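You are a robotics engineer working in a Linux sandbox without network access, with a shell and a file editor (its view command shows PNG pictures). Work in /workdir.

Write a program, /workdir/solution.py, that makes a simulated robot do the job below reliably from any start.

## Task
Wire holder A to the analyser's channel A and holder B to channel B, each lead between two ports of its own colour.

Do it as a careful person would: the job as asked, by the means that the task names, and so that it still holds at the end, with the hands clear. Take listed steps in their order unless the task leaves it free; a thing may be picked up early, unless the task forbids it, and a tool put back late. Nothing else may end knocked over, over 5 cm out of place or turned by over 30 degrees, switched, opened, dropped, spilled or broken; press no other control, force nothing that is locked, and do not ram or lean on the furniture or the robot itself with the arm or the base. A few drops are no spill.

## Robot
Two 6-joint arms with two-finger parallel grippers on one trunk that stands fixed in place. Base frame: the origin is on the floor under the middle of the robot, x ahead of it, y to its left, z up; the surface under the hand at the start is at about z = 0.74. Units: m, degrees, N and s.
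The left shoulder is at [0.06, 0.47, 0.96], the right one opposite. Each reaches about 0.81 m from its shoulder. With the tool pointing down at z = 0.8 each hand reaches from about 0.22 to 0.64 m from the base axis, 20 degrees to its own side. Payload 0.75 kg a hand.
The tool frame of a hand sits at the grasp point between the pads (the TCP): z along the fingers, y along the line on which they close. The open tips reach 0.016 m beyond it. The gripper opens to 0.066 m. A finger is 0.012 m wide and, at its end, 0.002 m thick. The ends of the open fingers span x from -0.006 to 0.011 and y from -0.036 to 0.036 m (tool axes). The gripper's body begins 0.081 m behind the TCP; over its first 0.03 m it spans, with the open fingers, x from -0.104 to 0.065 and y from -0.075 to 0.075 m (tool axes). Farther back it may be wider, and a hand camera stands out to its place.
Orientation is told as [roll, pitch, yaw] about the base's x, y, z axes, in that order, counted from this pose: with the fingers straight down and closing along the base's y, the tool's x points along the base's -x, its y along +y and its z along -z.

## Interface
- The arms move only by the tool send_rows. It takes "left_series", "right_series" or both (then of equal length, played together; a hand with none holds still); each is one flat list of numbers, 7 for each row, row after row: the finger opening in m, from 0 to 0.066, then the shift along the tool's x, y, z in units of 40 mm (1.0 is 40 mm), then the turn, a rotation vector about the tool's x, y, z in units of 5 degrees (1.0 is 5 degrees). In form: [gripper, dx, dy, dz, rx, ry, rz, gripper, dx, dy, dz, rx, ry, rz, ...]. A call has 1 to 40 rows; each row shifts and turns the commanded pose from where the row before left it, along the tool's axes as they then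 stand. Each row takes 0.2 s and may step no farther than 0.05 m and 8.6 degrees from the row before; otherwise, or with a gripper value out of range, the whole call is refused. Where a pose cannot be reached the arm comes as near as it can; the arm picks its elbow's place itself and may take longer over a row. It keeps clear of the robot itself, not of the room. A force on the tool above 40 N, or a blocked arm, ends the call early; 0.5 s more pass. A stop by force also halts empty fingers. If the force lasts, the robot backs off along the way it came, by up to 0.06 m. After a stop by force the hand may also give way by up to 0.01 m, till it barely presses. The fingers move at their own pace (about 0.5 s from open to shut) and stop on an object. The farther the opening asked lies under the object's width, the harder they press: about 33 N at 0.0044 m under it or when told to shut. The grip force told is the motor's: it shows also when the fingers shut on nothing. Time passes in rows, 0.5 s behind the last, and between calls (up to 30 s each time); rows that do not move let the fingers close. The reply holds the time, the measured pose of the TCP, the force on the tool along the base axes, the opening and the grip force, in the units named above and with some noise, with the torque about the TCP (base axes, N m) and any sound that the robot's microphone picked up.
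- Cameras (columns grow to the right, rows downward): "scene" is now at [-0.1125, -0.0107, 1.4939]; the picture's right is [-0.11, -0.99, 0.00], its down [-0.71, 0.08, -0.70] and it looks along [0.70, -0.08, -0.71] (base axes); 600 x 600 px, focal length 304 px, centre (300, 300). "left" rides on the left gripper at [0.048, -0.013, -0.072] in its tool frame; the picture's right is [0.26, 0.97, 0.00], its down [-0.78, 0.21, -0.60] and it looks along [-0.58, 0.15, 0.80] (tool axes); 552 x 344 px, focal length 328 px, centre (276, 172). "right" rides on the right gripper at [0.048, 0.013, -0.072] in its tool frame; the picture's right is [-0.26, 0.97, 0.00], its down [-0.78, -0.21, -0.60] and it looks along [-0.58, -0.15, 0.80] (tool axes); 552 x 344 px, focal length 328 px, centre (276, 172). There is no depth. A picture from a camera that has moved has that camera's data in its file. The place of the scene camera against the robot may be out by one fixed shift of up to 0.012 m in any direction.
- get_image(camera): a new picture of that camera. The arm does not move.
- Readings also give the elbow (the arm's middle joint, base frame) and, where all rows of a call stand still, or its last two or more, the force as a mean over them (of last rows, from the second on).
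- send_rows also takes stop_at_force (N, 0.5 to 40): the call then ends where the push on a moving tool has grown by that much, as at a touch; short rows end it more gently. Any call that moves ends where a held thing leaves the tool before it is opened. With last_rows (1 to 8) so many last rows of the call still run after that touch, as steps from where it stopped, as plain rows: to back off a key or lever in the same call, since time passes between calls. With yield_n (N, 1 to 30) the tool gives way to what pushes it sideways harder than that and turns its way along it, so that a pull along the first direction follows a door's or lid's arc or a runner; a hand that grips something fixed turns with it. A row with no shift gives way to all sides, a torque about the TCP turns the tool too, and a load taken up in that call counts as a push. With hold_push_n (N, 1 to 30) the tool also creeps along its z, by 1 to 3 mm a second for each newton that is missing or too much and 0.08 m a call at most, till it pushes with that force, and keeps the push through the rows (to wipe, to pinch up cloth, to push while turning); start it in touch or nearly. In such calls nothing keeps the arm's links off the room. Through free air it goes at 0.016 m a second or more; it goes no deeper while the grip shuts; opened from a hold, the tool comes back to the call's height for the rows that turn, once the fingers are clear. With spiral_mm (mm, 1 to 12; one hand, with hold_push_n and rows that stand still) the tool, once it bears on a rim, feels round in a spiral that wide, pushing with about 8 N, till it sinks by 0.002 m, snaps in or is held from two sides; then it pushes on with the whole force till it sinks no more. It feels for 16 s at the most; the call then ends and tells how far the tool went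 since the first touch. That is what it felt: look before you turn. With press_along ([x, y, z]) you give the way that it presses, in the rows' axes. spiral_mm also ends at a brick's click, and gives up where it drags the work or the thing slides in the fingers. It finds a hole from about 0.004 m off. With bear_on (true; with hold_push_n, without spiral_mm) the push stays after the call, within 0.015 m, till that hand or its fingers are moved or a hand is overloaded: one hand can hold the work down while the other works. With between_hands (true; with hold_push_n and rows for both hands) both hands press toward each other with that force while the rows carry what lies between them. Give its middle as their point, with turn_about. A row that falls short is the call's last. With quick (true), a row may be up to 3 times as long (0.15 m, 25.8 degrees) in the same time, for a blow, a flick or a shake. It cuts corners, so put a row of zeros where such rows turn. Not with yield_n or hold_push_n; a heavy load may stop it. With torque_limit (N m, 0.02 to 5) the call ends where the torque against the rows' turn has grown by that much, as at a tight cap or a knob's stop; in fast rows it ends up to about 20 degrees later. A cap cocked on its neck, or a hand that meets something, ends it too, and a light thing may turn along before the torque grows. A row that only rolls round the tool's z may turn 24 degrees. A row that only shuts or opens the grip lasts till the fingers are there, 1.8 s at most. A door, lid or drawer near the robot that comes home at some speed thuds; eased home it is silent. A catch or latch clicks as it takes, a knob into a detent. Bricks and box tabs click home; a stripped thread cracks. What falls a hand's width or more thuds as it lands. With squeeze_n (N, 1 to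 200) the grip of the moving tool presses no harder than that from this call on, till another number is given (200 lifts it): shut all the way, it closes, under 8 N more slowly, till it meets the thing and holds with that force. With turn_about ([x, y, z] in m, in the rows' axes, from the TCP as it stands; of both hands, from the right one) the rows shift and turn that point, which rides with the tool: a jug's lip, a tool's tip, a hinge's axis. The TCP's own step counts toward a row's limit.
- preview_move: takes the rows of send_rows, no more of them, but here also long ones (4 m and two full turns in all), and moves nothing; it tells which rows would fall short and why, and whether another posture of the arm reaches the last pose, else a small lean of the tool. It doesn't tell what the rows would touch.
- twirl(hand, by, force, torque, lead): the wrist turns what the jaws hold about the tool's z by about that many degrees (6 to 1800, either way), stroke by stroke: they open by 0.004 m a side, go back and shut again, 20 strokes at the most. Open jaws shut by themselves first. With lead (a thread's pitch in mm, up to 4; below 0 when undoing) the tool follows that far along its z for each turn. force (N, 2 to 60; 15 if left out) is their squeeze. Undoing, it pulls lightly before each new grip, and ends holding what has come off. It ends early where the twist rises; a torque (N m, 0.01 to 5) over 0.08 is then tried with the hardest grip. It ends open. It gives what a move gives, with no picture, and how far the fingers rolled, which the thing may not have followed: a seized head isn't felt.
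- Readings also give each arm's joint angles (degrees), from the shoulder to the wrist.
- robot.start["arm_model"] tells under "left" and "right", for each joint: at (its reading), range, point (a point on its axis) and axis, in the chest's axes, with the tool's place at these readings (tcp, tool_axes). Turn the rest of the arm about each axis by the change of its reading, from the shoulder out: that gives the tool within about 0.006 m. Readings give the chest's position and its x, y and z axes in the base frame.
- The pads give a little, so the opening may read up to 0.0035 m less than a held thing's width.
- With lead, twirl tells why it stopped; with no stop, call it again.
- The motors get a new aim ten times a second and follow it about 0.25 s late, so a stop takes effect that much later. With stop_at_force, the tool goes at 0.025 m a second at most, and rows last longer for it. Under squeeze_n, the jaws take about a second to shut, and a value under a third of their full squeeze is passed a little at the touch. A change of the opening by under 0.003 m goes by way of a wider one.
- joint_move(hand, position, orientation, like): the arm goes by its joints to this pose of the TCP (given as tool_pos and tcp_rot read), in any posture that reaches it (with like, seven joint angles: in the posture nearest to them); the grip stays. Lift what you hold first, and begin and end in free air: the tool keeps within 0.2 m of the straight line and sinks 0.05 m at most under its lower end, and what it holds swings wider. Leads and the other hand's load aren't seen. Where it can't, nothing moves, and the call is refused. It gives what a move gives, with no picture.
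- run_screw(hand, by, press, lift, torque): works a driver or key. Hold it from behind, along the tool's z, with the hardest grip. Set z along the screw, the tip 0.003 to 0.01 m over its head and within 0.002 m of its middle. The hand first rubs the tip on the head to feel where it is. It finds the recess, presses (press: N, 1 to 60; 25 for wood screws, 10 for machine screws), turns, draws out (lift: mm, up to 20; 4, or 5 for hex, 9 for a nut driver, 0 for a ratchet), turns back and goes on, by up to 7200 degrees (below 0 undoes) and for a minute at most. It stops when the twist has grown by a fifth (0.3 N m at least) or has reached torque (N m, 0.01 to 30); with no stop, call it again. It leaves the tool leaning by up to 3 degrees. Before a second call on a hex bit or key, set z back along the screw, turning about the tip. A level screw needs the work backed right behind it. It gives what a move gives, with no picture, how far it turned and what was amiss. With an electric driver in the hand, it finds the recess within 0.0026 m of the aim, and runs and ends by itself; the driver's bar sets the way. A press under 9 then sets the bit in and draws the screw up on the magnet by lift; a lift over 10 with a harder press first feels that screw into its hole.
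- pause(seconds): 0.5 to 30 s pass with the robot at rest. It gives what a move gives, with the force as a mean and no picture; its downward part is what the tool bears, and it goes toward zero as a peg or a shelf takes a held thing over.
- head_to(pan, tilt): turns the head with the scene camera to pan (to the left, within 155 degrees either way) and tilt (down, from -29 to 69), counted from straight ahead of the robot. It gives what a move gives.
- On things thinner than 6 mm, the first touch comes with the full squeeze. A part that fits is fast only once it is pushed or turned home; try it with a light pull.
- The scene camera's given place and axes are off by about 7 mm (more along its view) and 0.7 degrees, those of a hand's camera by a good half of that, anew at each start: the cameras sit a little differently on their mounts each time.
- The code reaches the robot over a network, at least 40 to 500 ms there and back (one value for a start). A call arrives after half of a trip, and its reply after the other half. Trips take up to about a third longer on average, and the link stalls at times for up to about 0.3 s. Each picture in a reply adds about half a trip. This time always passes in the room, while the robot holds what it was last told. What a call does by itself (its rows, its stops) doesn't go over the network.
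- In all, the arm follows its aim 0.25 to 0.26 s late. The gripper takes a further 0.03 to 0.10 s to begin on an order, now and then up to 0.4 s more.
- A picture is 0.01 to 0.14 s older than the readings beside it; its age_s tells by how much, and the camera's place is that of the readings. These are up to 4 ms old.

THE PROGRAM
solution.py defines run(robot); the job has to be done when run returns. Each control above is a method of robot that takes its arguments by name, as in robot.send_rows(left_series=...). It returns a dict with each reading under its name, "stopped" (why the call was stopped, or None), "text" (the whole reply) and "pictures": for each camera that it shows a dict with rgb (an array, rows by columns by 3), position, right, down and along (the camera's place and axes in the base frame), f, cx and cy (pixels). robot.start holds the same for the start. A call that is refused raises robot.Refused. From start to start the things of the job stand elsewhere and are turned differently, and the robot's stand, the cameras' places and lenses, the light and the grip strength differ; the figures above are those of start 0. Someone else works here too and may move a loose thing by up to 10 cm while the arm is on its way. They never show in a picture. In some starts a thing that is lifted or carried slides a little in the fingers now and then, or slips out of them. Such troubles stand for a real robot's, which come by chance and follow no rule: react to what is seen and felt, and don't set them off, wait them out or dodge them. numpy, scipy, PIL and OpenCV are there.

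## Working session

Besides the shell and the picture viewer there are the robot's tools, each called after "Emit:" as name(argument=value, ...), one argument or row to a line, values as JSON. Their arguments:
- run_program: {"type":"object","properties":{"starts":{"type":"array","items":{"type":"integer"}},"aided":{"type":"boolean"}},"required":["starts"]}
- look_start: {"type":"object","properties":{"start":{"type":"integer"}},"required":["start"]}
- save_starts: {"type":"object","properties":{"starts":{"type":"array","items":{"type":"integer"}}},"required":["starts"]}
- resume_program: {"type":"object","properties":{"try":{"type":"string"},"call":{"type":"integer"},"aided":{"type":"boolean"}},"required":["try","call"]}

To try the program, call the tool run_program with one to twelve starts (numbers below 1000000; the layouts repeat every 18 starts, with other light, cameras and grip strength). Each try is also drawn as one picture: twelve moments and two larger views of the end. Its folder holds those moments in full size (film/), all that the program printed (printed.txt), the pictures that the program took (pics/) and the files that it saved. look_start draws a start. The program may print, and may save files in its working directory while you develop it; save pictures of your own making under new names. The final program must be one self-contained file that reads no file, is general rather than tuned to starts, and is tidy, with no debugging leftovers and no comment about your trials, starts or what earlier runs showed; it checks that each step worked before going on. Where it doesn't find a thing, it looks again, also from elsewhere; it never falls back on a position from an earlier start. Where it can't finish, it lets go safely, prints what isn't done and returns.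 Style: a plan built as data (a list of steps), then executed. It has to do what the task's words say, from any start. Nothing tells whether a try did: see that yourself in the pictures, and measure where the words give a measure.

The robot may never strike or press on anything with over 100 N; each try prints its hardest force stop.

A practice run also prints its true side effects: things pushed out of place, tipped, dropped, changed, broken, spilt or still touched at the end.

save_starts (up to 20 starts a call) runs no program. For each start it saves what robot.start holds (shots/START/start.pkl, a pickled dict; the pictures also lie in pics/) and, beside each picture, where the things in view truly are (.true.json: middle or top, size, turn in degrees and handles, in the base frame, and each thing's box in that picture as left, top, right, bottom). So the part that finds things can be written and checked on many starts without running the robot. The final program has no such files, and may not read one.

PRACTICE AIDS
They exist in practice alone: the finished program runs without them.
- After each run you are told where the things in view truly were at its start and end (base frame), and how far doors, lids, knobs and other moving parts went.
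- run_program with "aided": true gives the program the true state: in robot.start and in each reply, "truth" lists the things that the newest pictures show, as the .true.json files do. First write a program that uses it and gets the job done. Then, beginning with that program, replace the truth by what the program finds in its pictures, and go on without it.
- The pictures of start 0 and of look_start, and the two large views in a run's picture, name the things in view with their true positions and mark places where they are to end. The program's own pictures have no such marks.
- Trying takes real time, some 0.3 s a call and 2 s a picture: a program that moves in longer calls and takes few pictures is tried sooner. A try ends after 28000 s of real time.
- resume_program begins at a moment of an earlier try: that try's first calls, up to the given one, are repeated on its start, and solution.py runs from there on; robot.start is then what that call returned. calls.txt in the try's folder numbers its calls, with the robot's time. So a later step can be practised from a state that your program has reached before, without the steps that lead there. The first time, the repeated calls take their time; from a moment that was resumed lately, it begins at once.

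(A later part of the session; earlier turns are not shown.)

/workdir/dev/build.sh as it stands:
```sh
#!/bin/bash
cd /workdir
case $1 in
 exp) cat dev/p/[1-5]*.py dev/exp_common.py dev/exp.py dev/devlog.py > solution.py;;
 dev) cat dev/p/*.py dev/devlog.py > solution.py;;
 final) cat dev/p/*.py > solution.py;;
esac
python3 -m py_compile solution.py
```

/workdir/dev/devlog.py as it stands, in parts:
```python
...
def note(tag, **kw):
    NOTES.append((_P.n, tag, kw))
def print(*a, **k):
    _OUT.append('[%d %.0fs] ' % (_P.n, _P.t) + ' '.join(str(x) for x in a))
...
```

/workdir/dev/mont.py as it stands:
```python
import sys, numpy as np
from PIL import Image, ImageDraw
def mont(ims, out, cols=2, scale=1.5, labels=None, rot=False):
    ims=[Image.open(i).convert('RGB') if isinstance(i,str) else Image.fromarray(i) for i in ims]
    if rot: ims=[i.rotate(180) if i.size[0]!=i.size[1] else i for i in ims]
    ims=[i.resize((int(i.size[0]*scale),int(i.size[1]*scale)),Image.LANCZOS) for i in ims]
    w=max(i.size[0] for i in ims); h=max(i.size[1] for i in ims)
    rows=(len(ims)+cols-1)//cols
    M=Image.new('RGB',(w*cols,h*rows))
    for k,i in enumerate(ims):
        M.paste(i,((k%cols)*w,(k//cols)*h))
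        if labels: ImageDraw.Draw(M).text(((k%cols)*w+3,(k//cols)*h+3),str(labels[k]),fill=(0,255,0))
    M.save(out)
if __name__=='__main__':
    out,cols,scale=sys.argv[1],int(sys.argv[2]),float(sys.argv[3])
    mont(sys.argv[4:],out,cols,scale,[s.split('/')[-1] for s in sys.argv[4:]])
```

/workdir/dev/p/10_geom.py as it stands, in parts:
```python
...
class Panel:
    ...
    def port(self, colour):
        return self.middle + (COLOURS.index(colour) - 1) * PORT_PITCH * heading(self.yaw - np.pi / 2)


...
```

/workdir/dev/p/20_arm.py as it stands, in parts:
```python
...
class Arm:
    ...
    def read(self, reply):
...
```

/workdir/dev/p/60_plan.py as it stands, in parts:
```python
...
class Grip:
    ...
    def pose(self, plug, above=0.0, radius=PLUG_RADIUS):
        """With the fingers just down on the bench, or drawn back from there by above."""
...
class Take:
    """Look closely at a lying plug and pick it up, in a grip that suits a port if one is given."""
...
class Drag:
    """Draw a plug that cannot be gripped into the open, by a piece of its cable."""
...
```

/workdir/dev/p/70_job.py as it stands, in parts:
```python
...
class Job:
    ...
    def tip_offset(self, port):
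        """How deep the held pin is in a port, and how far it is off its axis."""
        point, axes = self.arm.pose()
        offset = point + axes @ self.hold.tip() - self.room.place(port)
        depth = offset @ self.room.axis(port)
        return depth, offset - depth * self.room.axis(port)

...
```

```bash
cd /workdir/dev; cat p/60_plan.py
```

```text
# ---------------------------------------------------------------- choosing grips

HOVER = 0.026


@dataclass
class Hold:
    """Where a held plug is in the tool frame: the middle of its body and the way its pin points."""
    colour: str
    middle: np.ndarray
    pointing: np.ndarray

    @classmethod
    def of(cls, plug, pose):
        """Shut fingers bring a plug into their middle plane."""
        flat = np.array([1.0, 0.0, 1.0])
        return cls(plug.colour, flat * ((plug.middle - pose[0]) @ pose[1]), unit(flat * (heading(plug.yaw) @ pose[1])))

    def tip(self):
        return self.middle + self.pointing * (HALF_BODY + PIN_LENGTH[self.colour])

    def pose_for(self, middle, yaw, roll=0.0):
        """The hand's pose that has the plug level at a place."""
        axes = tool_axes(yaw, np.arctan2(self.pointing[2], -self.pointing[0]), roll)
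        return middle - axes @ self.middle, axes

    def pose_at(self, room, port, depth, roll):
        """The hand's pose that has the pin's tip on a port's axis, at a depth in its hole."""
        middle = room.place(port) + room.axis(port) * (depth - HALF_BODY - PIN_LENGTH[self.colour])
        return self.pose_for(middle, room.panels[port.panel].yaw, roll)


@dataclass
class Grip:
    """A way to take a lying thing: the hand's lean, where along it the fingers' heels go, their opening."""
    arm: Arm
    tilt: float
    roll: float
    ahead: float
    opening: float
    cost: float = 0.0

    def pose(self, plug, above=0.0, radius=PLUG_RADIUS):
        """With the fingers just down on the bench, or drawn back from there by above."""
        axes = tool_axes(plug.yaw, self.tilt, self.roll)
        down = rot_z(plug.yaw) @ rot_x(self.roll) @ -UP
        depth = (radius - 0.0004 - (radius + 0.002) * abs(np.sin(self.roll))) / np.cos(self.roll)
        centre = np.r_[plug.at(self.ahead)[:2], TABLE_Z + radius]
        return centre + down * (depth - above) - axes @ FINGER_HEEL, axes


def strain(arm, pose):
    """From 0 for an easy posture upward; infinite where the arm cannot work."""
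    q = arm.solve(*pose)
    if q is None:
        return np.inf
    lift, elbow, wrist = np.degrees(q[[1, 2, 4]])
    if lift > 65 or elbow < 26 or wrist < 18:
        return np.inf
    return ramp(elbow, 55, 26) + ramp(wrist, 30, 18)


def best_seat(room, arm, hold, port):
    """The cost of the best way to push a held plug into a port, and the hand's roll about the plug."""
    best = (np.inf, 0.0)
    for roll in np.radians([0, 10, -10, 20, -20, 30, -30, 40, -40]):
        cost = (roll / 0.5) ** 2
        if cost < best[0]:
            poses = [hold.pose_at(room, port, depth, roll) for depth in (PIN_LENGTH[port.colour], -0.03)]
            cost += max(strain(arm, pose) for pose in poses)
        if cost < best[0] and room.clearance(poses[0], 0.02) > 0.003:
            best = (cost, roll)
    return best


def crowding(bench, plug, ahead, opening, radius=PLUG_RADIUS):
    """How much of the bench under and between the fingers is taken up by something else."""
    along = np.arange(ahead - 0.003, ahead + 0.0115, 0.002)[:, None]
    across = np.linspace(radius + 0.0025, opening / 2 + 0.004, 4)
    return max(np.mean(np.max([bench.score(c, plug.at(along, side * across)) for c in COLOURS], axis=0))
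               for side in (-1, 1))


def covering(bench, plug):
    """How much of a plug lies under a lead of another colour."""
    points = plug.at(np.arange(-0.014, 0.013, 0.002)[:, None], np.array([-0.003, 0.0, 0.003]))
    others = [bench.score(colour, points) for colour in ("red", "yellow") if colour != plug.colour]
    return np.mean(np.max(others, axis=0) if plug.colour == "black" else 1 - bench.score(plug.colour, points))


def best_grip(room, bench, arms, plug, port=None, radius=PLUG_RADIUS):
    """The best grip on a lying plug, with which the same arm can also seat it if a port is given; or None."""
    spans = sorted((8 * crowding(bench, plug, ahead, opening, radius) + 40 * abs(ahead + 0.004) + extra, ahead, opening)
                   for ahead in (-0.004, -0.007, -0.01, -0.001)
                   for extra, opening in ((0.0, 2 * radius + 0.011), (0.3, 2 * radius + 0.006)))
    rearmost = next(span for span in spans if span[1] == -0.01)
    options = sorted((cost + ((tilt - 18) / 20) ** 2 + (roll / 20) ** 2, tilt, roll, ahead, opening)
                     for tilt in (18, 11, 26, 34, 5, -4, -14) for roll in (0, 8, -8, 15, -15, 21, -21, 27, -27, 33, -33)
                     for cost, ahead, opening in [spans[0] if tilt > 10 else rearmost])
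    best = None
    for arm in arms:
        seats = {}
        for cost, tilt, roll, ahead, opening in options:
            if best and cost >= best.cost:
                break
            grip = Grip(arm, np.radians(tilt), np.radians(roll), ahead, opening, cost)
            pose = grip.pose(plug, radius=radius)
            grip.cost += max(strain(arm, pose), strain(arm, grip.pose(plug, HOVER, radius)))
            if port and grip.cost < np.inf:
                if tilt not in seats:
                    seats[tilt] = best_seat(room, arm, Hold.of(plug, pose), port)[0]
                grip.cost += seats[tilt]
            if grip.cost < (best.cost if best else np.inf) and room.clearance(pose, opening) > 0.005:
                best = grip
    return best


def clutter(bench, plug):
    """How much of the bench around a place for a plug is taken up or unseen."""
    points = plug.at(np.arange(-0.04, 0.036, 0.003)[:, None], np.arange(-0.024, 0.025, 0.003))
    return np.mean(np.max([bench.score(colour, points) for colour in COLOURS] + [~bench.seen(points)], axis=0))


def open_spots(room):
    """A grid of places on the bench that are well clear of the panels and of its edge."""
    low, high = room.bench()
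    return block((max(low[0] + 0.05, 0.27), low[0] + BENCH_DEPTH - 0.09), (low[1] + 0.1, high[1] - 0.1),
                 (PLUG_Z, PLUG_Z), spacing=0.025)[::2]


def resting_place(room, bench, arms, arm, hold, port):
    """Where to lay a held plug so that it can be taken anew and seated, as the hand's pose; or None."""
    here = arm.pose()[0]
    anchor = room.plug_in(port.partner()).at(-0.024) if port.partner() in room.plugged else None
    options = []
    for spot, yaw in itertools.product(open_spots(room), np.radians([0, 30, -30, 60, -60, 90, -90])):
        plug = Plug(hold.colour, spot, yaw)
        cost = 4 * distance(spot, here) + 4 * distance(spot, room.place(port))
        if anchor is not None:
            cost += 100 * max(distance(spot, anchor) - 0.25, 0) - 0.5 * heading(yaw) @ unit(spot - anchor)
        options.append((cost, len(options), plug))
    options = sorted((cost + 15 * clutter(bench, plug), i, plug) for cost, i, plug in sorted(options)[:500])
    for _, _, plug in options:
        pose = hold.pose_for(plug.middle, plug.yaw)
        if strain(arm, pose) < 0.7 and room.clearance(pose, 0.024) > 0.01:
            grip = best_grip(room, bench, arms, plug, port)
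            if grip and grip.cost < 2.5:
                return pose
    return None


# ---------------------------------------------------------------- the plan

@dataclass
class Take:
    """Look closely at a lying plug and pick it up, in a grip that suits a port if one is given."""
    plug: Plug
    grip: Grip
    port: Port = None


@dataclass
class Seat:
    """Push the held plug into a port until it snaps home."""
    port: Port


@dataclass
class LayDown:
    """Put the held plug where it can be taken anew, by either arm, for a port."""
    port: Port


@dataclass
class Drag:
    """Draw a plug that cannot be gripped into the open, by a piece of its cable."""
    piece: Plug
    grip: Grip
    goal: np.ndarray


class Planner:
    """Makes the list of steps for the lead that is best wired next."""

    def __init__(self, room, bench, arms, failures):
        self.room, self.bench, self.arms, self.failures = room, bench, arms, failures

    def plan(self):
        options, plugs = [], []
        for colour in COLOURS:
            leads, singles = find_leads(self.bench, self.room, colour)
            plugs += singles + [end for lead in leads for end in lead.ends if isinstance(end, Plug)]
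            options += [option for lead in leads for option in self.for_lead(lead, leads)]
            options += [option for plug in singles for option in self.for_single(plug, leads)]
        scored = [(cost + self.harm(steps, plugs), i) for i, (cost, steps) in enumerate(options) if steps]
        return options[min(scored)[1]][1] if scored else []

    def free_ports(self, colour, y, other_y=None):
        """The empty pair of ports, left one first, for a lead that lies at y while its twin lies at other_y."""
        pairs = [pair for pair in ((Port(i, colour), Port(i + 1, colour)) for i in (0, 2))
                 if self.room.plugged.isdisjoint(pair)]
        if other_y is None:
            other_y = (self.room.panels[1].middle[1] + self.room.panels[2].middle[1]) / 2
        return pairs[0 if y > other_y else -1] if pairs else None

    def for_lead(self, lead, leads):
        doubt = 3 * max(0.9 - lead.score, 0)
        if isinstance(lead.ends[0], Port):
            cost, steps = self.for_plug(lead.ends[1], lead.ends[0].partner(), lead)
            yield cost + doubt - 3, steps
            return
        twins = [other.cable[:, 1].mean() for other in leads if other is not lead and isinstance(other.ends[0], Plug)]
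        ports = self.free_ports(lead.ends[0].colour, lead.cable[:, 1].mean(), *twins)
        jobs = list(zip(sorted(lead.ends, key=lambda end: -end.middle[1]), ports))
        for (first, first_port), (second, second_port) in (jobs, jobs[::-1]):
            cost, steps = self.for_plug(first, first_port, lead)
            if steps and isinstance(steps[-1], Seat):
                self.room.plugged.add(first_port)
                later_cost, later = self.for_plug(second, second_port, lead)
                self.room.plugged.remove(first_port)
                pulled = distance(self.room.plug_in(first_port).at(-0.06), second.middle) - CABLE_LENGTH
                if pulled > 0:
                    cost += 0.4 * min(later_cost, 4) + 0.5 + 5 * pulled
                else:
                    cost += 0.8 * later_cost
                    steps = steps + later if later and isinstance(later[0], Take) else steps
            else:
                cost += 2
            yield cost + doubt, steps

    def for_single(self, plug, leads):
        """A plug whose cable cannot be followed is used only where it can belong to just one lead."""
        ports = [port for port in ALL_PORTS if port.colour == plug.colour and port not in self.room.plugged]
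        waiting = [port for port in ports if port.partner() in self.room.plugged
                   and not any(lead.ends[0] == port.partner() for lead in leads)]
        whole = sum(isinstance(lead.ends[0], Plug) for lead in leads)
        empty = sum(port.partner() in ports for port in ports) // 2
        if len(waiting) == 1 and whole == empty:
            port, doubt = waiting[0], 0
        elif not waiting and whole < empty:
            twins = [lead.cable[:, 1].mean() for lead in leads if isinstance(lead.ends[0], Plug)]
            pair = self.free_ports(plug.colour, plug.at(-CABLE_LENGTH / 2)[1], *twins)
            port, doubt = pair[int(plug.yaw < 0)], 5
        else:
            return
        cost, steps = self.for_plug(plug, port, None)
        yield cost + doubt, steps

    def for_plug(self, plug, port, lead):
        """The cost and the steps of the best way to get on with one plug."""
        trouble = 12 * covering(self.bench, plug) + 2.5 * self.failed_near(plug.middle)
        options = [(12.0, [])]
        grip = best_grip(self.room, self.bench, self.arms, plug, port)
        if grip:
            options.append((grip.cost + trouble, [Take(plug, grip, port), Seat(port)]))
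        if not grip or grip.cost > 2:
            grip = best_grip(self.room, self.bench, self.arms, plug)
            if grip:
                options.append((grip.cost + trouble + 2, [Take(plug, grip), LayDown(port)]))
        if lead and min(cost for cost, _ in options) > 4:
            options += self.drags(plug, lead)
        return min(options, key=lambda option: option[0] if option[1] or len(options) == 1 else np.inf)

    def failed_near(self, point):
        return sum(distance(point, spot) < 0.012 for spot in self.failures)

    def drags(self, plug, lead):
        cable = evenly(lead.cable if plug is lead.ends[0] else lead.cable[::-1], 0.01)
        for i in range(2, min(len(cable) - 6, 19), 2):
            tangent = cable[i - 1] - cable[i + 1]
            piece = Plug(plug.colour, cable[i], np.arctan2(tangent[1], tangent[0]))
            grip = best_grip(self.room, self.bench, self.arms, piece, radius=CABLE_RADIUS)
            goal = grip and self.drag_goal(plug, piece, grip, cable, i)
            if goal is not None:
                cost = 4.5 + grip.cost + 0.05 * i + 4 * covering(self.bench, piece) + 2.5 * self.failed_near(cable[i])
                yield cost, [Drag(piece, grip, goal)]

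    def drag_goal(self, plug, piece, grip, cable, index):
        """Where to take a piece of cable so that the plug behind it comes to lie in the open."""
        trailing, rest = length(cable[:index + 1]) + 0.024, length(cable[index:])
        options = []
        for spot in open_spots(self.room):
            pull = distance(spot, plug.middle) - trailing
            if 0.04 < pull < 0.16:
                way = unit(plug.middle - spot)
                end = Plug(plug.colour, spot + way * trailing, np.arctan2(way[1], way[0]))
                cost = (15 * clutter(self.bench, end) + 5 * pull + 40 * max(distance(spot, cable[-1]) - rest + 0.03, 0)
                        + 40 * max(0.08 - self.room.distance(end.middle[None])[0], 0))
                options.append((cost, len(options), spot))
        for _, _, spot in sorted(options):
            pose = grip.pose(Plug(plug.colour, spot, piece.yaw), radius=CABLE_RADIUS)
            if strain(grip.arm, pose) < np.inf and self.room.clearance(pose, grip.opening) > 0.01:
                return spot
        return None

    def harm(self, steps, plugs):
        """How much the cable that these steps hang before the panels would be in the way of other plugs."""
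        if not any(isinstance(step, Seat) for step in steps):
            return 2.0
        port = next(step.port for step in steps if isinstance(step, Seat))
        ends = np.array([self.room.place(port), self.room.place(port.partner())])
        own = [step.plug for step in steps if isinstance(step, Take)]
        return sum(2.0 * ramp(ends[:, 0].mean() - plug.middle[0], 0.16, 0.05)
                   * ramp(abs(plug.middle[1] - ends[:, 1].mean()), 0.19, 0.13) for plug in plugs if plug not in own)
```

```bash
cd /workdir/dev; cat p/70_job.py; cat devlog.py L.py
```

```text
# ---------------------------------------------------------------- doing the steps

# Views that calibrate an arm: the panel counted from its own side, and the hand's yaw, tilt and roll.
CALIBRATION_VIEWS = [(0, 0, 10, 0), (0, 45, 5, 0), (0, 35, 35, 0), (0, 0, 40, 0), (0, -10, 20, 25), (0, -40, 35, 0),
                     (0, -60, 5, 0), (1, -25, 10, 0), (1, -35, 40, 0), (1, 10, 30, -25), (2, -45, 35, 0)]
HELD_WIDTHS = (0.009, 0.0128)
MOST_ROUNDS = 40


class Job:
    def __init__(self, robot):
        self.robot = robot
        self.arms = [Arm(robot, side) for side in SIDES]
        self.arm = self.arms[0]  # the arm at work; the other one is parked
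        self.room = self.bench = self.hold = None
        self.failures = []  # where a grip has failed

    # Getting about.

    def park_pose(self, arm):
        return np.array([0.26, 0.5 * arm.sign, 1.06]), tool_axes(0, 0)

    def use(self, arm):
        if arm is not self.arm:
            self.travel(self.park_pose(self.arm))
            self.arm = arm

    def travel(self, goal, **options):
        """Bring the working arm to a pose by the lowest way that keeps clear of everything."""
        arm = self.arm
        start = arm.pose()
        held = [] if self.hold is None else [self.hold.tip(), self.hold.middle + self.hold.pointing * HALF_BODY]
        lowest, step = (0.84, 0.045) if arm.grip > 0 else (0.81, 0.025)
        opening = max(arm.width, options.get("grip", 0))
        for height, back, upright in sorted(itertools.product((0, 0.04, 0.08, 0.13), (0, 0.04, 0.09), (0, 0.1)), key=sum):
            vias = [(np.r_[point[:2] + back * unit(arm.shoulder[:2] - point[:2]), max(point[2], lowest + height)],
                     tool_axes(tool_angles(axes)[0], 0.1) if upright else axes) for point, axes in (start, goal)]
            way = arm.way([via for via, end in zip(vias, (start, goal)) if via[0][2] > end[0][2] or back or upright]
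                          + [goal], step)
            if way and self.is_clear([arm.pose(q) for q in [arm.q] + way], opening, held):
                return arm.go(way, **options)
        raise Setback(f"the {arm.side} arm finds no clear way")

    def is_clear(self, poses, opening, held):
        """Whether a way keeps its distance, which may shrink only toward ends that are themselves close."""
        points = np.array([point for point, _ in poses])
        gaps = np.array([self.room.clearance(pose, opening, held) for pose in poses])
        needed = np.min([gaps[i] + 0.15 * np.linalg.norm(points - points[i], axis=1) for i in (0, -1)], axis=0)
        return (np.all(gaps > np.minimum(needed - 0.002, 0.02))
                and points[:, 2].min() > min(points[0, 2], points[-1, 2], 0.8) - 0.005)

    def vantage(self, target, leans, reaches, row=172):
        """The first of these views of a target that the working arm can take safely, or None."""
        for lean, reach in itertools.product(leans, reaches):
            pose = self.arm.aim(target, tool_axes(*lean), reach, row)
            if pose[0][2] > 0.8 and strain(self.arm, pose) < np.inf and self.room.clearance(pose, WIDE_OPEN) > 0.035:
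                return pose
        return None

    def look_from(self, pose):
        self.travel(pose, rest=2, grip=WIDE_OPEN)
        return self.arm.picture()

    def hidden(self, view):
        return finger_mask(self.arm, view) | self.room.mask(view)

    # Finding things.

    def locate_panels(self):
        for arm in self.arms:
            arm.move(self.park_pose(arm), step=0.045)
        for head in (None, (-8, 42), (0, 48), (-16, 38), (-8, 52)):
            if head:
                self.robot.head_to(pan=head[0], tilt=head[1])
            panels = find_panels(view_of(self.robot.get_image(camera="scene")["pictures"]["scene"]))
            if panels:
                self.room = Room(panels)
                return
        raise Setback("the holders and the analyser are not to be seen")

    def calibrate(self):
        calibration = Calibration(self.arms, self.room.panels)
        for arm in self.arms:
            self.use(arm)
            for panel, yaw, tilt, roll in CALIBRATION_VIEWS:
                target = self.room.panels[panel if arm.sign > 0 else 3 - panel].middle
                lean = np.radians([yaw * arm.sign, tilt, roll * arm.sign])
                pose = self.vantage(target, [lean], np.arange(0.17, 0.42, 0.02), 190)
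                if pose:
                    calibration.add(arm, self.look_from(pose), 60)
        calibration.fit()

    def survey(self):
        """Map the whole bench from above, each half with the arm on its side."""
        low, high = self.room.bench()
        self.bench = BenchMap(low, high)
        targets = [np.array([low[0] + 0.15, y, PLUG_Z]) for y in np.linspace(low[1] + 0.11, high[1] - 0.12, 6)]
        leans = sorted(itertools.product((0, -15, -30, -45), (-28, -18, -8, 2), (0, -10, -20, -30, 10, 20, 30)),
                       key=lambda lean: np.hypot(lean[1] + 32, lean[2]) + 0.4 * abs(lean[0]))
        for arm in sorted(self.arms, key=lambda arm: arm is not self.arm):
            self.use(arm)
            for target in sorted((t for t in targets if (t[1] + 0.03) * arm.sign > 0), key=lambda t: t[1] * arm.sign):
                pose = self.vantage(target, np.radians(leans) * [arm.sign, 1, arm.sign], (0.4, 0.34))
                if pose:
                    view = self.look_from(pose)
                    self.bench.add(view, self.hidden(view))

    def look_closely(self, plug, roll):
        """A fresh map of the bench around a plug."""
        leans = sorted(itertools.product((0, 0.4, -0.4), (-0.25, -0.08, 0.1), (0, 0.25, -0.25, 0.5, -0.5)),
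                       key=lambda lean: abs(lean[0]) + np.hypot(lean[1] + 0.4, lean[2] - roll / 2))
        pose = self.vantage(plug.middle, np.array(leans) + [plug.yaw, 0, 0], (0.19, 0.23, 0.28), 140)
        if pose is None:
            return self.bench
        view = self.look_from(pose)
        near = BenchMap(plug.middle - 0.07, plug.middle + 0.07)
        near.add(view, self.hidden(view))
        return near

    # The steps.

    def take(self, step):
        self.use(step.grip.arm)
        near = self.look_closely(step.plug, step.grip.roll)
        plug = next((plug for plug in near.plugs(step.plug.colour) if distance(plug.middle, step.plug.middle) < 0.025
                     and abs(wrap(plug.yaw - step.plug.yaw)) < 0.6), None)
        if plug is None:
            self.failures.append(step.plug.middle)
            raise Setback(f"the {step.plug.colour} plug is not where it was")
        grip = best_grip(self.room, near, [self.arm], plug, step.port)
        if grip is None or grip.cost > step.grip.cost + 2.5:
            self.failures.append(plug.middle)
            raise Setback(f"the {plug.colour} plug is not free to be gripped")
        self.pinch(plug, grip, PLUG_RADIUS, HELD_WIDTHS)
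        self.hold = Hold.of(plug, self.arm.pose())
        self.arm.move(grip.pose(plug, HOVER), step=0.012)

    def pinch(self, thing, grip, radius, widths):
        """Come down over a lying plug or cable and shut the fingers on it."""
        arm = self.arm
        self.travel(grip.pose(thing, HOVER, radius), grip=grip.opening)
        arm.settle(*grip.pose(thing, 0.014, radius), 0.0012)
        arm.move(grip.pose(thing, 0.005, radius), step=0.006)
        if arm.settle(*grip.pose(thing, 0.0, radius), 0.001)[2] < 0.003:
            arm.set_grip(0.0, 5)
            if widths[0] < arm.width < widths[1]:
                return
        self.failures.append(thing.middle)
        raise Setback(f"the fingers did not get hold of the {thing.colour} lead")

    def let_go(self, opening=0.02):
        """Open the fingers a little and draw them back along themselves."""
        arm = self.arm
        self.hold = None
        arm.relax()
        arm.set_grip(opening)
        point, axes = arm.pose()
        for way in (-axes[:, 2], UP, unit(arm.shoulder - point)):
            if arm.solve(point + 0.04 * way, axes) is not None:
                return arm.move((point + 0.04 * way, axes), step=0.014)

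    def seat(self, step):
        arm, port = self.arm, step.port
        cost, roll = best_seat(self.room, arm, self.hold, port)
        if cost == np.inf:
            raise Setback(f"{port} cannot be reached with this grip")
        self.travel(self.hold.pose_at(self.room, port, -0.03, roll), rest=2)
        arm.picture()
        for depth in (-0.02, -0.013, -0.007, -0.003):
            arm.move(self.hold.pose_at(self.room, port, depth, roll), step=0.006)
        if not self.push_home(port, roll):
            arm.picture()
            arm.relax()
            arm.move(self.hold.pose_at(self.room, port, -0.03, roll), step=0.006)
            raise Setback(f"the plug did not go into {port}")
        self.room.plugged.add(port)
        self.let_go()

    def tip_offset(self, port):
        """How deep the held pin is in a port, and how far it is off its axis."""
        point, axes = self.arm.pose()
        offset = point + axes @ self.hold.tip() - self.room.place(port)
        depth = offset @ self.room.axis(port)
        return depth, offset - depth * self.room.axis(port)

    def push_home(self, port, roll):
        """Push ever harder until the plug snaps, leading each soft joint by what the push will bend it."""
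        arm, hold = self.arm, self.hold
        lag, force, trim = arm.lag, 0.0, np.zeros(3)
        depth, aside = self.tip_offset(port)
        for _ in range(30):
            trim -= 0.6 * (aside - np.clip(aside, -0.0006, 0.0006))
            point, axes = hold.pose_at(self.room, port, depth + 0.0025, roll)
            q = arm.solve(point + np.clip(trim, -0.004, 0.004), axes)
            if q is None:
                return False
            push = force * self.room.axis(port)
            bend = arm.jacobian(q).T @ np.r_[push, np.cross(axes @ hold.middle, push)] / STIFFNESS
            went = arm.send([q + lag + bend], [0.0], touching=True)
            before, (depth, aside) = depth, self.tip_offset(port)
            if "snap" in arm.reply["text"]:
                return True
            if depth - before < 0.001:
                force += 3
            if not went or force > (9 if depth < 0.003 else 30) or depth > PIN_LENGTH[hold.colour] + 0.006:
                return False
        return False

    def lay_down(self, step):
        pose = resting_place(self.room, self.bench, self.arms, self.arm, self.hold, step.port)
        if pose is None:
            raise Setback("there is no good place to lay the plug")
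        self.travel((pose[0] + HOVER * UP, pose[1]))
        self.put_down(pose)

    def put_down(self, pose):
        self.arm.move((pose[0] + 0.008 * UP, pose[1]), step=0.01)
        self.arm.settle(pose[0] + 0.001 * UP, pose[1], 0.0015, 2)
        self.let_go()

    def drag(self, step):
        self.use(step.grip.arm)
        self.pinch(step.piece, step.grip, CABLE_RADIUS, (0.0015, 0.0065))
        end = Plug(step.piece.colour, step.goal, step.piece.yaw)
        self.arm.move(step.grip.pose(step.piece, 0.012, CABLE_RADIUS), step.grip.pose(end, 0.012, CABLE_RADIUS),
                      step=0.012)
        self.put_down(step.grip.pose(end, radius=CABLE_RADIUS))

    def recover(self, port=None):
        """Leave the working hand empty and in free air."""
        if self.hold and port and self.arm.width > HELD_WIDTHS[0]:
            try:
                return self.lay_down(LayDown(port))
            except Setback as setback:
                print(setback)
        if self.arm.grip < WIDE_OPEN:
            self.let_go()

    def wire(self):
        actions = {Take: self.take, Seat: self.seat, LayDown: self.lay_down, Drag: self.drag}
        for _ in range(MOST_ROUNDS):
            self.survey()
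            plan = Planner(self.room, self.bench, self.arms, self.failures).plan()
            if not plan:
                return
            for step in plan:
                try:
                    actions[type(step)](step)
                except Setback as setback:
                    print(f"Planning anew: {setback}.")
                    self.recover(getattr(step, "port", None))
                    break


def run(robot):
    job = Job(robot)
    job.locate_panels()
    job.calibrate()
    job.wire()
    job.travel(job.park_pose(job.arm))
    print("Not done:", [str(port) for port in ALL_PORTS if port not in job.room.plugged])


import pickle as _pickle, traceback as _tb, builtins as _b
NOTES = []
class _Proxy:
    def __init__(s, robot):
        s._r = robot; s.start = robot.start; s.Refused = robot.Refused; s.n = 0; s.t = 0
        s.log = [('start', None, {k: v for k, v in robot.start.items() if k != 'pictures'})]
    def __getattr__(s, name):
        f = getattr(s._r, name)
        def call(**kw):
            r = f(**kw); s.n += 1; s.t = r.get('time', s.t)
            d = {k: v for k, v in r.items() if k != 'pictures'}
            d['pictures'] = {c: {k: v for k, v in p.items() if k != 'rgb'} for c, p in r.get('pictures', {}).items()}
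            s.log.append((name, kw, d))
            return r
        return call
_P = None; _OUT = []
def note(tag, **kw):
    NOTES.append((_P.n, tag, kw))
def print(*a, **k):
    _OUT.append('[%d %.0fs] ' % (_P.n, _P.t) + ' '.join(str(x) for x in a))
_picture = Arm.picture
def _pic(self):
    v = _picture(self)
    note('pic', side=self.side, q=self.q.copy(), errors=self.errors.copy(), width=self.width, place=v.place, axes=v.axes, rgb=cv2.imencode('.png', v.rgb[..., ::-1])[1] if SAVE_RGB else None)
    return v
Arm.picture = _pic
SAVE_RGB = True
_run = run
def run(robot):
    global _P
    np.set_printoptions(precision=4, suppress=True, linewidth=200)
    _P = _Proxy(robot)
    try:
        _run(_P)
    except Exception:
        _OUT.append(_tb.format_exc()); _b.print(_tb.format_exc()[-600:])
    finally:
        _pickle.dump((_P.log, NOTES), open('log.pkl', 'wb')); open('out.txt', 'w').write('\n'.join(_OUT) + '\n')
        _b.print(_OUT[-1][-200:] if _OUT else '')
import sys,pickle,glob,time,os
os.environ['OMP_NUM_THREADS']='1'
sys.path.insert(0,'/workdir/dev')
for f in sorted(glob.glob('/workdir/dev/p/*.py')): exec(compile(open(f).read(),f,'exec'))
from mont import mont
from PIL import Image
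np.set_printoptions(precision=4,suppress=True,linewidth=200)
class Rb: pass
class Run:
        s.log,s.notes=pickle.load(open(f'/workdir/runs/{path}/log.pkl','rb')); s.path=path
        rb=Rb(); rb.start=s.log[0][2]; s.arms={k:Arm(rb,k) for k in SIDES}
        s.pics={n:kw for n,t,kw in s.notes if t=='pic'}
        s.cals=[(n,kw) for n,t,kw in s.notes if t=='cal']
        if s.cals: s.setcal(s.cals[0][1])
    def setcal(s,kw):
        s.panels=[Panel(nm,m,y) for nm,(m,y) in zip(PANELS,kw['panels'])]; s.room=Room(s.panels)
        for a,e in zip(s.arms.values(),kw['errors']): a.errors=e
    def view(s,n):
        c=[kw for m,kw in s.cals if m<=n]
        if s.cals: s.setcal(c[-1] if c else s.cals[0][1])
        k=s.pics[n]; a=s.arms[k['side']]; a.q=k['q']; a.width=k['width']
        return a,View(cv2.imdecode(k['rgb'],1)[...,::-1].copy(),*a.camera(),327.7,np.array([275.5,171.5]))
    def truth(s,n): return [(t['name'],t['centre'],t.get('tilt')) for t in s.log[n][2].get('truth',[]) if 'plug' in t['name']]
def jac(arm,q):
    p0,R0=forward(arm.shoulder,q); J=np.zeros((6,6))
    for i in range(6):
        d=np.zeros(6); d[i]=1e-5; p,R=forward(arm.shoulder,q+d); J[:3,i]=(p-p0)/1e-5; J[3:,i]=R0@turn_between(R0,R)/1e-5
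    return J
def play(p,R,series):
    for row in np.reshape(series,(-1,7)):
        p=p+R@row[1:4]*0.04; R=R@turn_by(np.radians(row[4:]*5))
    return p,R
def survey_run(s): return Run(('008' if s<9 else '009')+f'_start{s}')
def all_truth(r):
    out=[]
    for _,_,d in r.log:
        for t in d.get('truth',[]):
            if 'plug' in t['name'] and not any(c==t['name'].split()[0] and distance(p,t['centre'])<0.003 for c,p in out): out.append((t['name'].split()[0],np.array(t['centre'])))
    return out
```

```bash
cd /workdir/dev; cat t_plan.py t_map.py mont.py; python3 - <<'E'
s=open('devlog.py').read()
add='''
def _brief(step):
    n=type(step).__name__
    if n=='Take': g=step.grip; return f"Take({step.plug.colour} {np.round(step.plug.middle[:2],3)} yaw{np.degrees(step.plug.yaw):.0f} s{step.plug.score:.2f} {g.arm.side[0]} t{np.degrees(g.tilt):.0f} r{np.degrees(g.roll):.0f} a{g.ahead*1000:.0f} c{g.cost:.1f})"
    if n=='Drag': return f"Drag({step.piece.colour} {np.round(step.piece.middle[:2],3)} -> {np.round(step.goal[:2],3)} {step.grip.arm.side[0]})"
    return f"{n}({step.port.panel}{step.port.colour})" if hasattr(step,'port') else n
def _wrap(cls, name, before=None, after=None):
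    f = getattr(cls, name)
    def g(self, *a, **k):
        if before: before(self, *a, **k)
        r = f(self, *a, **k)
        if after: after(self, r, *a, **k)
        return r
    setattr(cls, name, g)
def _cal(self, r):
    note('cal', errors=[a.errors.copy() for a in self.arms], panels=[(p.middle, p.yaw) for p in self.panels])
    print('cal misfit %.2f' % self.misfit, [sum(s[0] is a for s in self.sightings) for a in self.arms])
_wrap(Calibration, 'fit', after=_cal)
_wrap(Planner, 'plan', after=lambda self, r: (print('PLAN', *[_brief(s) for s in r]), note('plan', plugged=[(p.panel, p.colour) for p in self.room.plugged])))
for _n in ('take', 'seat', 'lay_down', 'drag'):
    _wrap(Job, _n, before=lambda self, step: print(' ', _brief(step)))
_wrap(Job, 'survey', before=lambda self: note('survey'))
_wrap(Job, 'pinch', after=lambda self, r, thing, grip, *a: print('   pinched', np.round(thing.middle, 4), 'w%.4f' % self.arm.width, 't%.0f r%.0f' % (np.degrees(grip.tilt), np.degrees(grip.roll)), 'err', np.round(1000 * (self.arm.pose()[0] - grip.pose(thing)[0]), 1)))
_wrap(Job, 'push_home', before=lambda self, port, roll, *a: note('push', port=(port.panel, port.colour), roll=roll, hold=(self.hold.middle, self.hold.pointing), side=self.arm.side),
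      after=lambda self, r, port, roll, *a: print('   pushed', r, 'depth %.1f' % (1000 * self.tip_offset(port)[0]), np.round(1000 * self.tip_offset(port)[1], 1), 'roll %.0f' % np.degrees(roll)))
'''
s=s.replace("SAVE_RGB = True\n","SAVE_RGB = True\n"+add)
open('devlog.py','w').write(s)
E
./build.sh dev
```

```text
from t_map import *
def brief(st):
    n=type(st).__name__
    if n=='Take': return 'T(%s %s %.2f,%.2f t%.0f r%.0f c%.1f)'%(st.grip.arm.side[0],st.plug.colour[0],*st.plug.middle[:2],np.degrees(st.grip.tilt),np.degrees(st.grip.roll),st.grip.cost)
    if n=='Drag': return 'D(%s %.2f,%.2f->%.2f,%.2f)'%(st.piece.colour[0],*st.piece.middle[:2],*st.goal[:2])
    return n[0]+str(st.port.panel)
if __name__=='__main__':
  for s in range(18):
    if s==9: continue
    r=survey_run(s); m=make(r); arms=list(r.arms.values()); t0=time.time()
    F=[find_leads(m,r.room,c) for c in COLOURS]
    pl=Planner(r.room,m,arms,[]).plan()
    print(s,[len(f[0]) for f in F],sum(len(f[1]) for f in F),'%.1f'%min(l.score for f in F for l in f[0]),' '.join(map(brief,pl)),'%.1fs'%(time.time()-t0))
import sys; sys.path.insert(0,'/workdir/dev')
from L import *
import json
def make(r):
    ns=[n for n in r.pics if n>r.cals[0][0]]
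    x=r.panels[1].middle[0]; m=BenchMap([x-0.266,r.panels[3].middle[1]-0.275],[x+0.1,r.panels[0].middle[1]+0.33])
    for n in ns:
        a,v=r.view(n); m.add(v,finger_mask(a,v)|r.room.mask(v))
    return m
def show(m):
    s=m.scores; im=np.full(s.shape[1:]+(3,),150.)
    for k,c in zip((3,0,1,2),((0,255,255),(255,0,0),(0,0,0),(255,255,0))): im=im*(1-s[k][...,None])+np.array(c)*s[k][...,None]
    im[m.steepness==0]=(60,60,120)
    return im.astype(np.uint8)
def gauge(r):
    m=r.panels[0].middle; g=np.r_[np.round((m[:2]-[0.01,0.04])/0.05)*0.05+[0.01,0.04],m[2]]; return m-g
if __name__=='__main__':
  for s in range(18):
    if s==9: continue
    r=survey_run(s); m=make(r); T=all_truth(r); good=[];bad=[];E=[]; g=gauge(r)
    for c in COLOURS:
        for p in m.plugs(c):
            d=min((distance(p.at(0.003)-g,t) for cc,t in T if cc==c))
            if d<0.012 or (c=='yellow' and p.score>0.9): good.append(p); E.append(d if d<0.012 else 0)
            else: bad.append(p)
    bad.sort(key=lambda p:-p.score); f=lambda p:'%s%.2f'%(p.colour[0],p.score)
    print(s,len(good),[f(p) for p in sorted(good,key=lambda p:p.score)[:3]],'err %.1f'%(max(E)*1000),len(bad),[f(p)+str(p.middle[:2].round(2)) for p in bad[:2]])
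import sys, numpy as np
from PIL import Image, ImageDraw
def mont(ims, out, cols=2, scale=1.5, labels=None, rot=False):
    ims=[Image.open(i).convert('RGB') if isinstance(i,str) else Image.fromarray(i) for i in ims]
    if rot: ims=[i.rotate(180) if i.size[0]!=i.size[1] else i for i in ims]
    ims=[i.resize((int(i.size[0]*scale),int(i.size[1]*scale)),Image.LANCZOS) for i in ims]
    w=max(i.size[0] for i in ims); h=max(i.size[1] for i in ims)
    rows=(len(ims)+cols-1)//cols
    M=Image.new('RGB',(w*cols,h*rows))
    for k,i in enumerate(ims):
        M.paste(i,((k%cols)*w,(k//cols)*h))
        if labels: ImageDraw.Draw(M).text(((k%cols)*w+3,(k//cols)*h+3),str(labels[k]),fill=(0,255,0))
    M.save(out)
if __name__=='__main__':
    out,cols,scale=sys.argv[1],int(sys.argv[2]),float(sys.argv[3])
    mont(sys.argv[4:],out,cols,scale,[s.split('/')[-1] for s in sys.argv[4:]])
```

Emit:
run_program(
  starts=[0,1,2,3],
  aided=true,
)

```text
start 0: the program ran to its end; ended at 810 s after 580 calls; force stops 1, the hardest at 40 N; side effects: none; picture: runs/010_start0/film.png
truly, at the start (base frame, m): red lead middle [0.338, 0.228, 0.743]; red plug middle [0.364, 0.393, 0.746], turned 29.0 degrees; red plug middle [0.323, 0.061, 0.746], turned 166.0 degrees; black lead middle [0.331, 0.06, 0.743]; black plug middle [0.354, 0.226, 0.746], turned 154.0 degrees; black plug middle [0.297, -0.103, 0.746], turned 166.0 degrees; yellow lead middle [0.416, 0.162, 0.743]; yellow plug middle [0.403, 0.328, 0.746], turned 169.0 degrees; yellow plug middle [0.43, -0.003, 0.746], turned 146.0 degrees; red lead middle [0.44, -0.247, 0.743]; red plug middle [0.414, -0.082, 0.746], turned 131.0 degrees; red plug middle [0.467, -0.412, 0.746], turned 32.0 degrees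; black lead middle [0.468, -0.38, 0.743]; black plug middle [0.437, -0.213, 0.746], turned 21.0 degrees; black plug middle [0.536, -0.532, 0.746], turned -166.0 degrees; yellow lead middle [0.328, -0.339, 0.743]
truly, at the end (base frame, m): red lead middle [0.422, 0.131, 0.775]; red plug middle [0.498, 0.23, 0.785], turned 87.0 degrees; red plug middle [0.498, 0.025, 0.785], turned 77.0 degrees; black lead middle [0.425, 0.087, 0.774]; black plug middle [0.499, 0.19, 0.785], turned -47.0 degrees; black plug middle [0.499, -0.015, 0.785], turned -90.0 degrees; yellow lead middle [0.425, 0.054, 0.771]; yellow plug middle [0.497, 0.15, 0.785], turned 88.0 degrees; yellow plug middle [0.497, -0.055, 0.785], turned -91.0 degrees; red lead middle [0.429, -0.247, 0.765]; red plug middle [0.499, -0.145, 0.785], turned -86.0 degrees; red plug middle [0.498, -0.35, 0.785], turned 87.0 degrees; black lead middle [0.425, -0.297, 0.766]; black plug middle [0.499, -0.185, 0.785], turned -89.0 degrees; black plug middle [0.499, -0.39, 0.785], turned -90.0 degrees; yellow lead middle [0.424, -0.325, 0.769]
[580 810s] Not done: []

start 1: the program ran to its end; ended at 846 s after 581 calls; force stops 4, the hardest at 41 N; side effects: an black b lead is still touched; an yellow b lead is still touched; picture: runs/010_start1/film.png
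truly, at the start (base frame, m): red lead middle [0.278, 0.086, 0.743]; red plug middle [0.288, 0.252, 0.746], turned 112.0 degrees; red plug middle [0.267, -0.081, 0.746], turned 156.0 degrees; black lead middle [0.414, 0.073, 0.743]; black plug middle [0.398, 0.239, 0.746], turned 82.0 degrees; black plug middle [0.436, -0.093, 0.746], turned -178.0 degrees; yellow lead middle [0.48, 0.208, 0.743]; yellow plug middle [0.521, 0.368, 0.746], turned 150.0 degrees; yellow plug middle [0.439, 0.047, 0.746], turned 82.0 degrees; red lead middle [0.468, -0.233, 0.743]; red plug middle [0.479, -0.066, 0.746], turned 112.0 degrees; red plug middle [0.457, -0.4, 0.746], turned 156.0 degrees; black lead middle [0.394, -0.275, 0.743]; black plug middle [0.376, -0.109, 0.746], turned 135.0 degrees; black plug middle [0.412, -0.441, 0.746], turned -176.0 degrees; yellow lead middle [0.333, -0.331, 0.743]
truly, at the end (base frame, m): red lead middle [0.422, 0.127, 0.776]; red plug middle [0.498, 0.23, 0.785], turned -92.0 degrees; black lead middle [0.424, 0.089, 0.771]; black plug middle [0.499, 0.19, 0.785], turned 90.0 degrees; black plug middle [0.499, -0.015, 0.785], turned -91.0 degrees; yellow lead middle [0.426, 0.057, 0.773]; yellow plug middle [0.498, 0.15, 0.785], turned 91.0 degrees; yellow plug middle [0.497, -0.054, 0.785], turned -92.0 degrees; red lead middle [0.422, -0.201, 0.743]; red plug middle [0.487, -0.05, 0.746], turned 172.0 degrees; red plug middle [0.373, -0.354, 0.746], turned -173.0 degrees; black lead middle [0.418, -0.287, 0.808]; black plug middle [0.498, -0.187, 0.786], turned 105.0 degrees; black plug middle [0.498, -0.388, 0.786], turned -57.0 degrees; yellow lead middle [0.405, -0.33, 0.807]; yellow plug middle [0.497, -0.43, 0.785], turned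 90.0 degrees
se)
  File "solution.py", line 1200, in look_from
    self.travel(pose, rest=2, grip=WIDE_OPEN)
    ~~~~~~~~~~~^^^^^^^^^^^^^^^^^^^^^^^^^^^^^^
  File "solution.py", line 1180, in travel
    return arm.go(way, **options)
           ~~~~~~^^^^^^^^^^^^^^^^
  File "solution.py", line 316, in go
    raise Setback(f"the {self.side} arm was stopped on its way: {self.reply['stopped']}")
<run_path>.Setback: the right arm was stopped on its way: stopped in row 4 (right hand): the force on the tool passed its limit at 41 N (the readings are from after the stop); the commanded pose is now the measured one

 the right arm was stopped on its way: stopped in row 4 (right hand): the force on the tool passed its limit at 41 N (the readings are from after the stop); the commanded pose is now the measured one

start 2: the program ran to its end; ended at 659 s after 509 calls; force stops 2, the hardest at 43 N; side effects: an red b lead is still touched; picture: runs/010_start2/film.png
truly, at the start (base frame, m): red lead middle [0.331, 0.062, 0.743]; red plug middle [0.316, 0.228, 0.746], turned 121.0 degrees; red plug middle [0.347, -0.104, 0.746], turned 165.0 degrees; black lead middle [0.42, 0.085, 0.743]; black plug middle [0.437, 0.251, 0.746], turned 123.0 degrees; black plug middle [0.403, -0.081, 0.746], turned 172.0 degrees; yellow lead middle [0.497, 0.014, 0.743]; yellow plug middle [0.517, 0.179, 0.746], turned 158.0 degrees; yellow plug middle [0.478, -0.151, 0.746], turned 135.0 degrees; red lead middle [0.381, -0.373, 0.743]; red plug middle [0.334, -0.213, 0.746], turned 134.0 degrees; red plug middle [0.428, -0.534, 0.746], turned 175.0 degrees; black lead middle [0.475, -0.406, 0.743]; black plug middle [0.484, -0.239, 0.746], turned 128.0 degrees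; black plug middle [0.466, -0.572, 0.746], turned 165.0 degrees; yellow lead middle [0.435, -0.502, 0.743]
truly, at the end (base frame, m): red lead middle [0.473, 0.031, 0.775]; red plug middle [0.549, 0.13, 0.785], turned -89.0 degrees; red plug middle [0.549, -0.075, 0.785], turned -88.0 degrees; black lead middle [0.473, -0.008, 0.774]; black plug middle [0.548, 0.09, 0.785], turned -90.0 degrees; black plug middle [0.549, -0.115, 0.785], turned -91.0 degrees; yellow lead middle [0.474, -0.048, 0.773]; yellow plug middle [0.548, 0.05, 0.785], turned -88.0 degrees; yellow plug middle [0.548, -0.155, 0.785], turned -89.0 degrees; red lead middle [0.476, -0.342, 0.829]; red plug middle [0.548, -0.247, 0.787], turned -107.0 degrees; black lead middle [0.459, -0.383, 0.761]; black plug middle [0.5, -0.265, 0.747], turned -51.0 degrees; yellow lead middle [0.465, -0.465, 0.756]; yellow plug middle [0.413, -0.332, 0.746], turned 178.0 degrees; sealed battery carton middle [0.49, 0.482, 0.8], turned 0.0 degrees
se)
  File "solution.py", line 1200, in look_from
    self.travel(pose, rest=2, grip=WIDE_OPEN)
    ~~~~~~~~~~~^^^^^^^^^^^^^^^^^^^^^^^^^^^^^^
  File "solution.py", line 1180, in travel
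    return arm.go(way, **options)
           ~~~~~~^^^^^^^^^^^^^^^^
  File "solution.py", line 316, in go
    raise Setback(f"the {self.side} arm was stopped on its way: {self.reply['stopped']}")
<run_path>.Setback: the right arm was stopped on its way: stopped in row 7 (right hand): the force on the tool passed its limit at 43 N (the readings are from after the stop); the commanded pose is now the measured one

 the right arm was stopped on its way: stopped in row 7 (right hand): the force on the tool passed its limit at 43 N (the readings are from after the stop); the commanded pose is now the measured one

start 3: the program ran to its end; ended at 1121 s after 701 calls; force stops 1, the hardest at 40 N; side effects: none; picture: runs/010_start3/film.png
truly, at the start (base frame, m): red lead middle [0.359, 0.215, 0.743]; red plug middle [0.302, 0.371, 0.746], turned 105.0 degrees; red plug middle [0.416, 0.057, 0.746], turned -164.0 degrees; black lead middle [0.287, 0.021, 0.743]; black plug middle [0.297, 0.188, 0.746], turned 126.0 degrees; black plug middle [0.277, -0.146, 0.746], turned 175.0 degrees; yellow lead middle [0.399, 0.099, 0.744]; yellow plug middle [0.433, 0.26, 0.746], turned 165.0 degrees; yellow plug middle [0.377, -0.067, 0.746], turned 85.0 degrees; red lead middle [0.413, -0.443, 0.743]; red plug middle [0.408, -0.277, 0.746], turned 117.0 degrees; red plug middle [0.418, -0.611, 0.746], turned 161.0 degrees; black lead middle [0.366, -0.418, 0.743]; black plug middle [0.345, -0.252, 0.746], turned 136.0 degrees; black plug middle [0.386, -0.584, 0.746], turned -175.0 degrees; yellow lead middle [0.231, -0.346, 0.743]
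truly, at the end (base frame, m): red lead middle [0.387, 0.085, 0.772]; red plug middle [0.449, 0.18, 0.785], turned 88.0 degrees; red plug middle [0.448, -0.025, 0.785], turned -91.0 degrees; black lead middle [0.373, 0.04, 0.775]; black plug middle [0.449, 0.14, 0.785], turned -91.0 degrees; black plug middle [0.449, -0.065, 0.785], turned -91.0 degrees; yellow lead middle [0.372, 0.004, 0.771]; yellow plug middle [0.448, 0.1, 0.785], turned 89.0 degrees; yellow plug middle [0.446, -0.105, 0.785], turned -91.0 degrees; red lead middle [0.397, -0.303, 0.766]; red plug middle [0.448, -0.195, 0.785], turned 90.0 degrees; red plug middle [0.448, -0.4, 0.785], turned 48.0 degrees; black lead middle [0.395, -0.346, 0.772]; black plug middle [0.448, -0.235, 0.785], turned 90.0 degrees; black plug middle [0.449, -0.44, 0.785], turned -34.0 degrees; yellow lead middle [0.373, -0.374, 0.773]
[701 1121s] Not done: []
```

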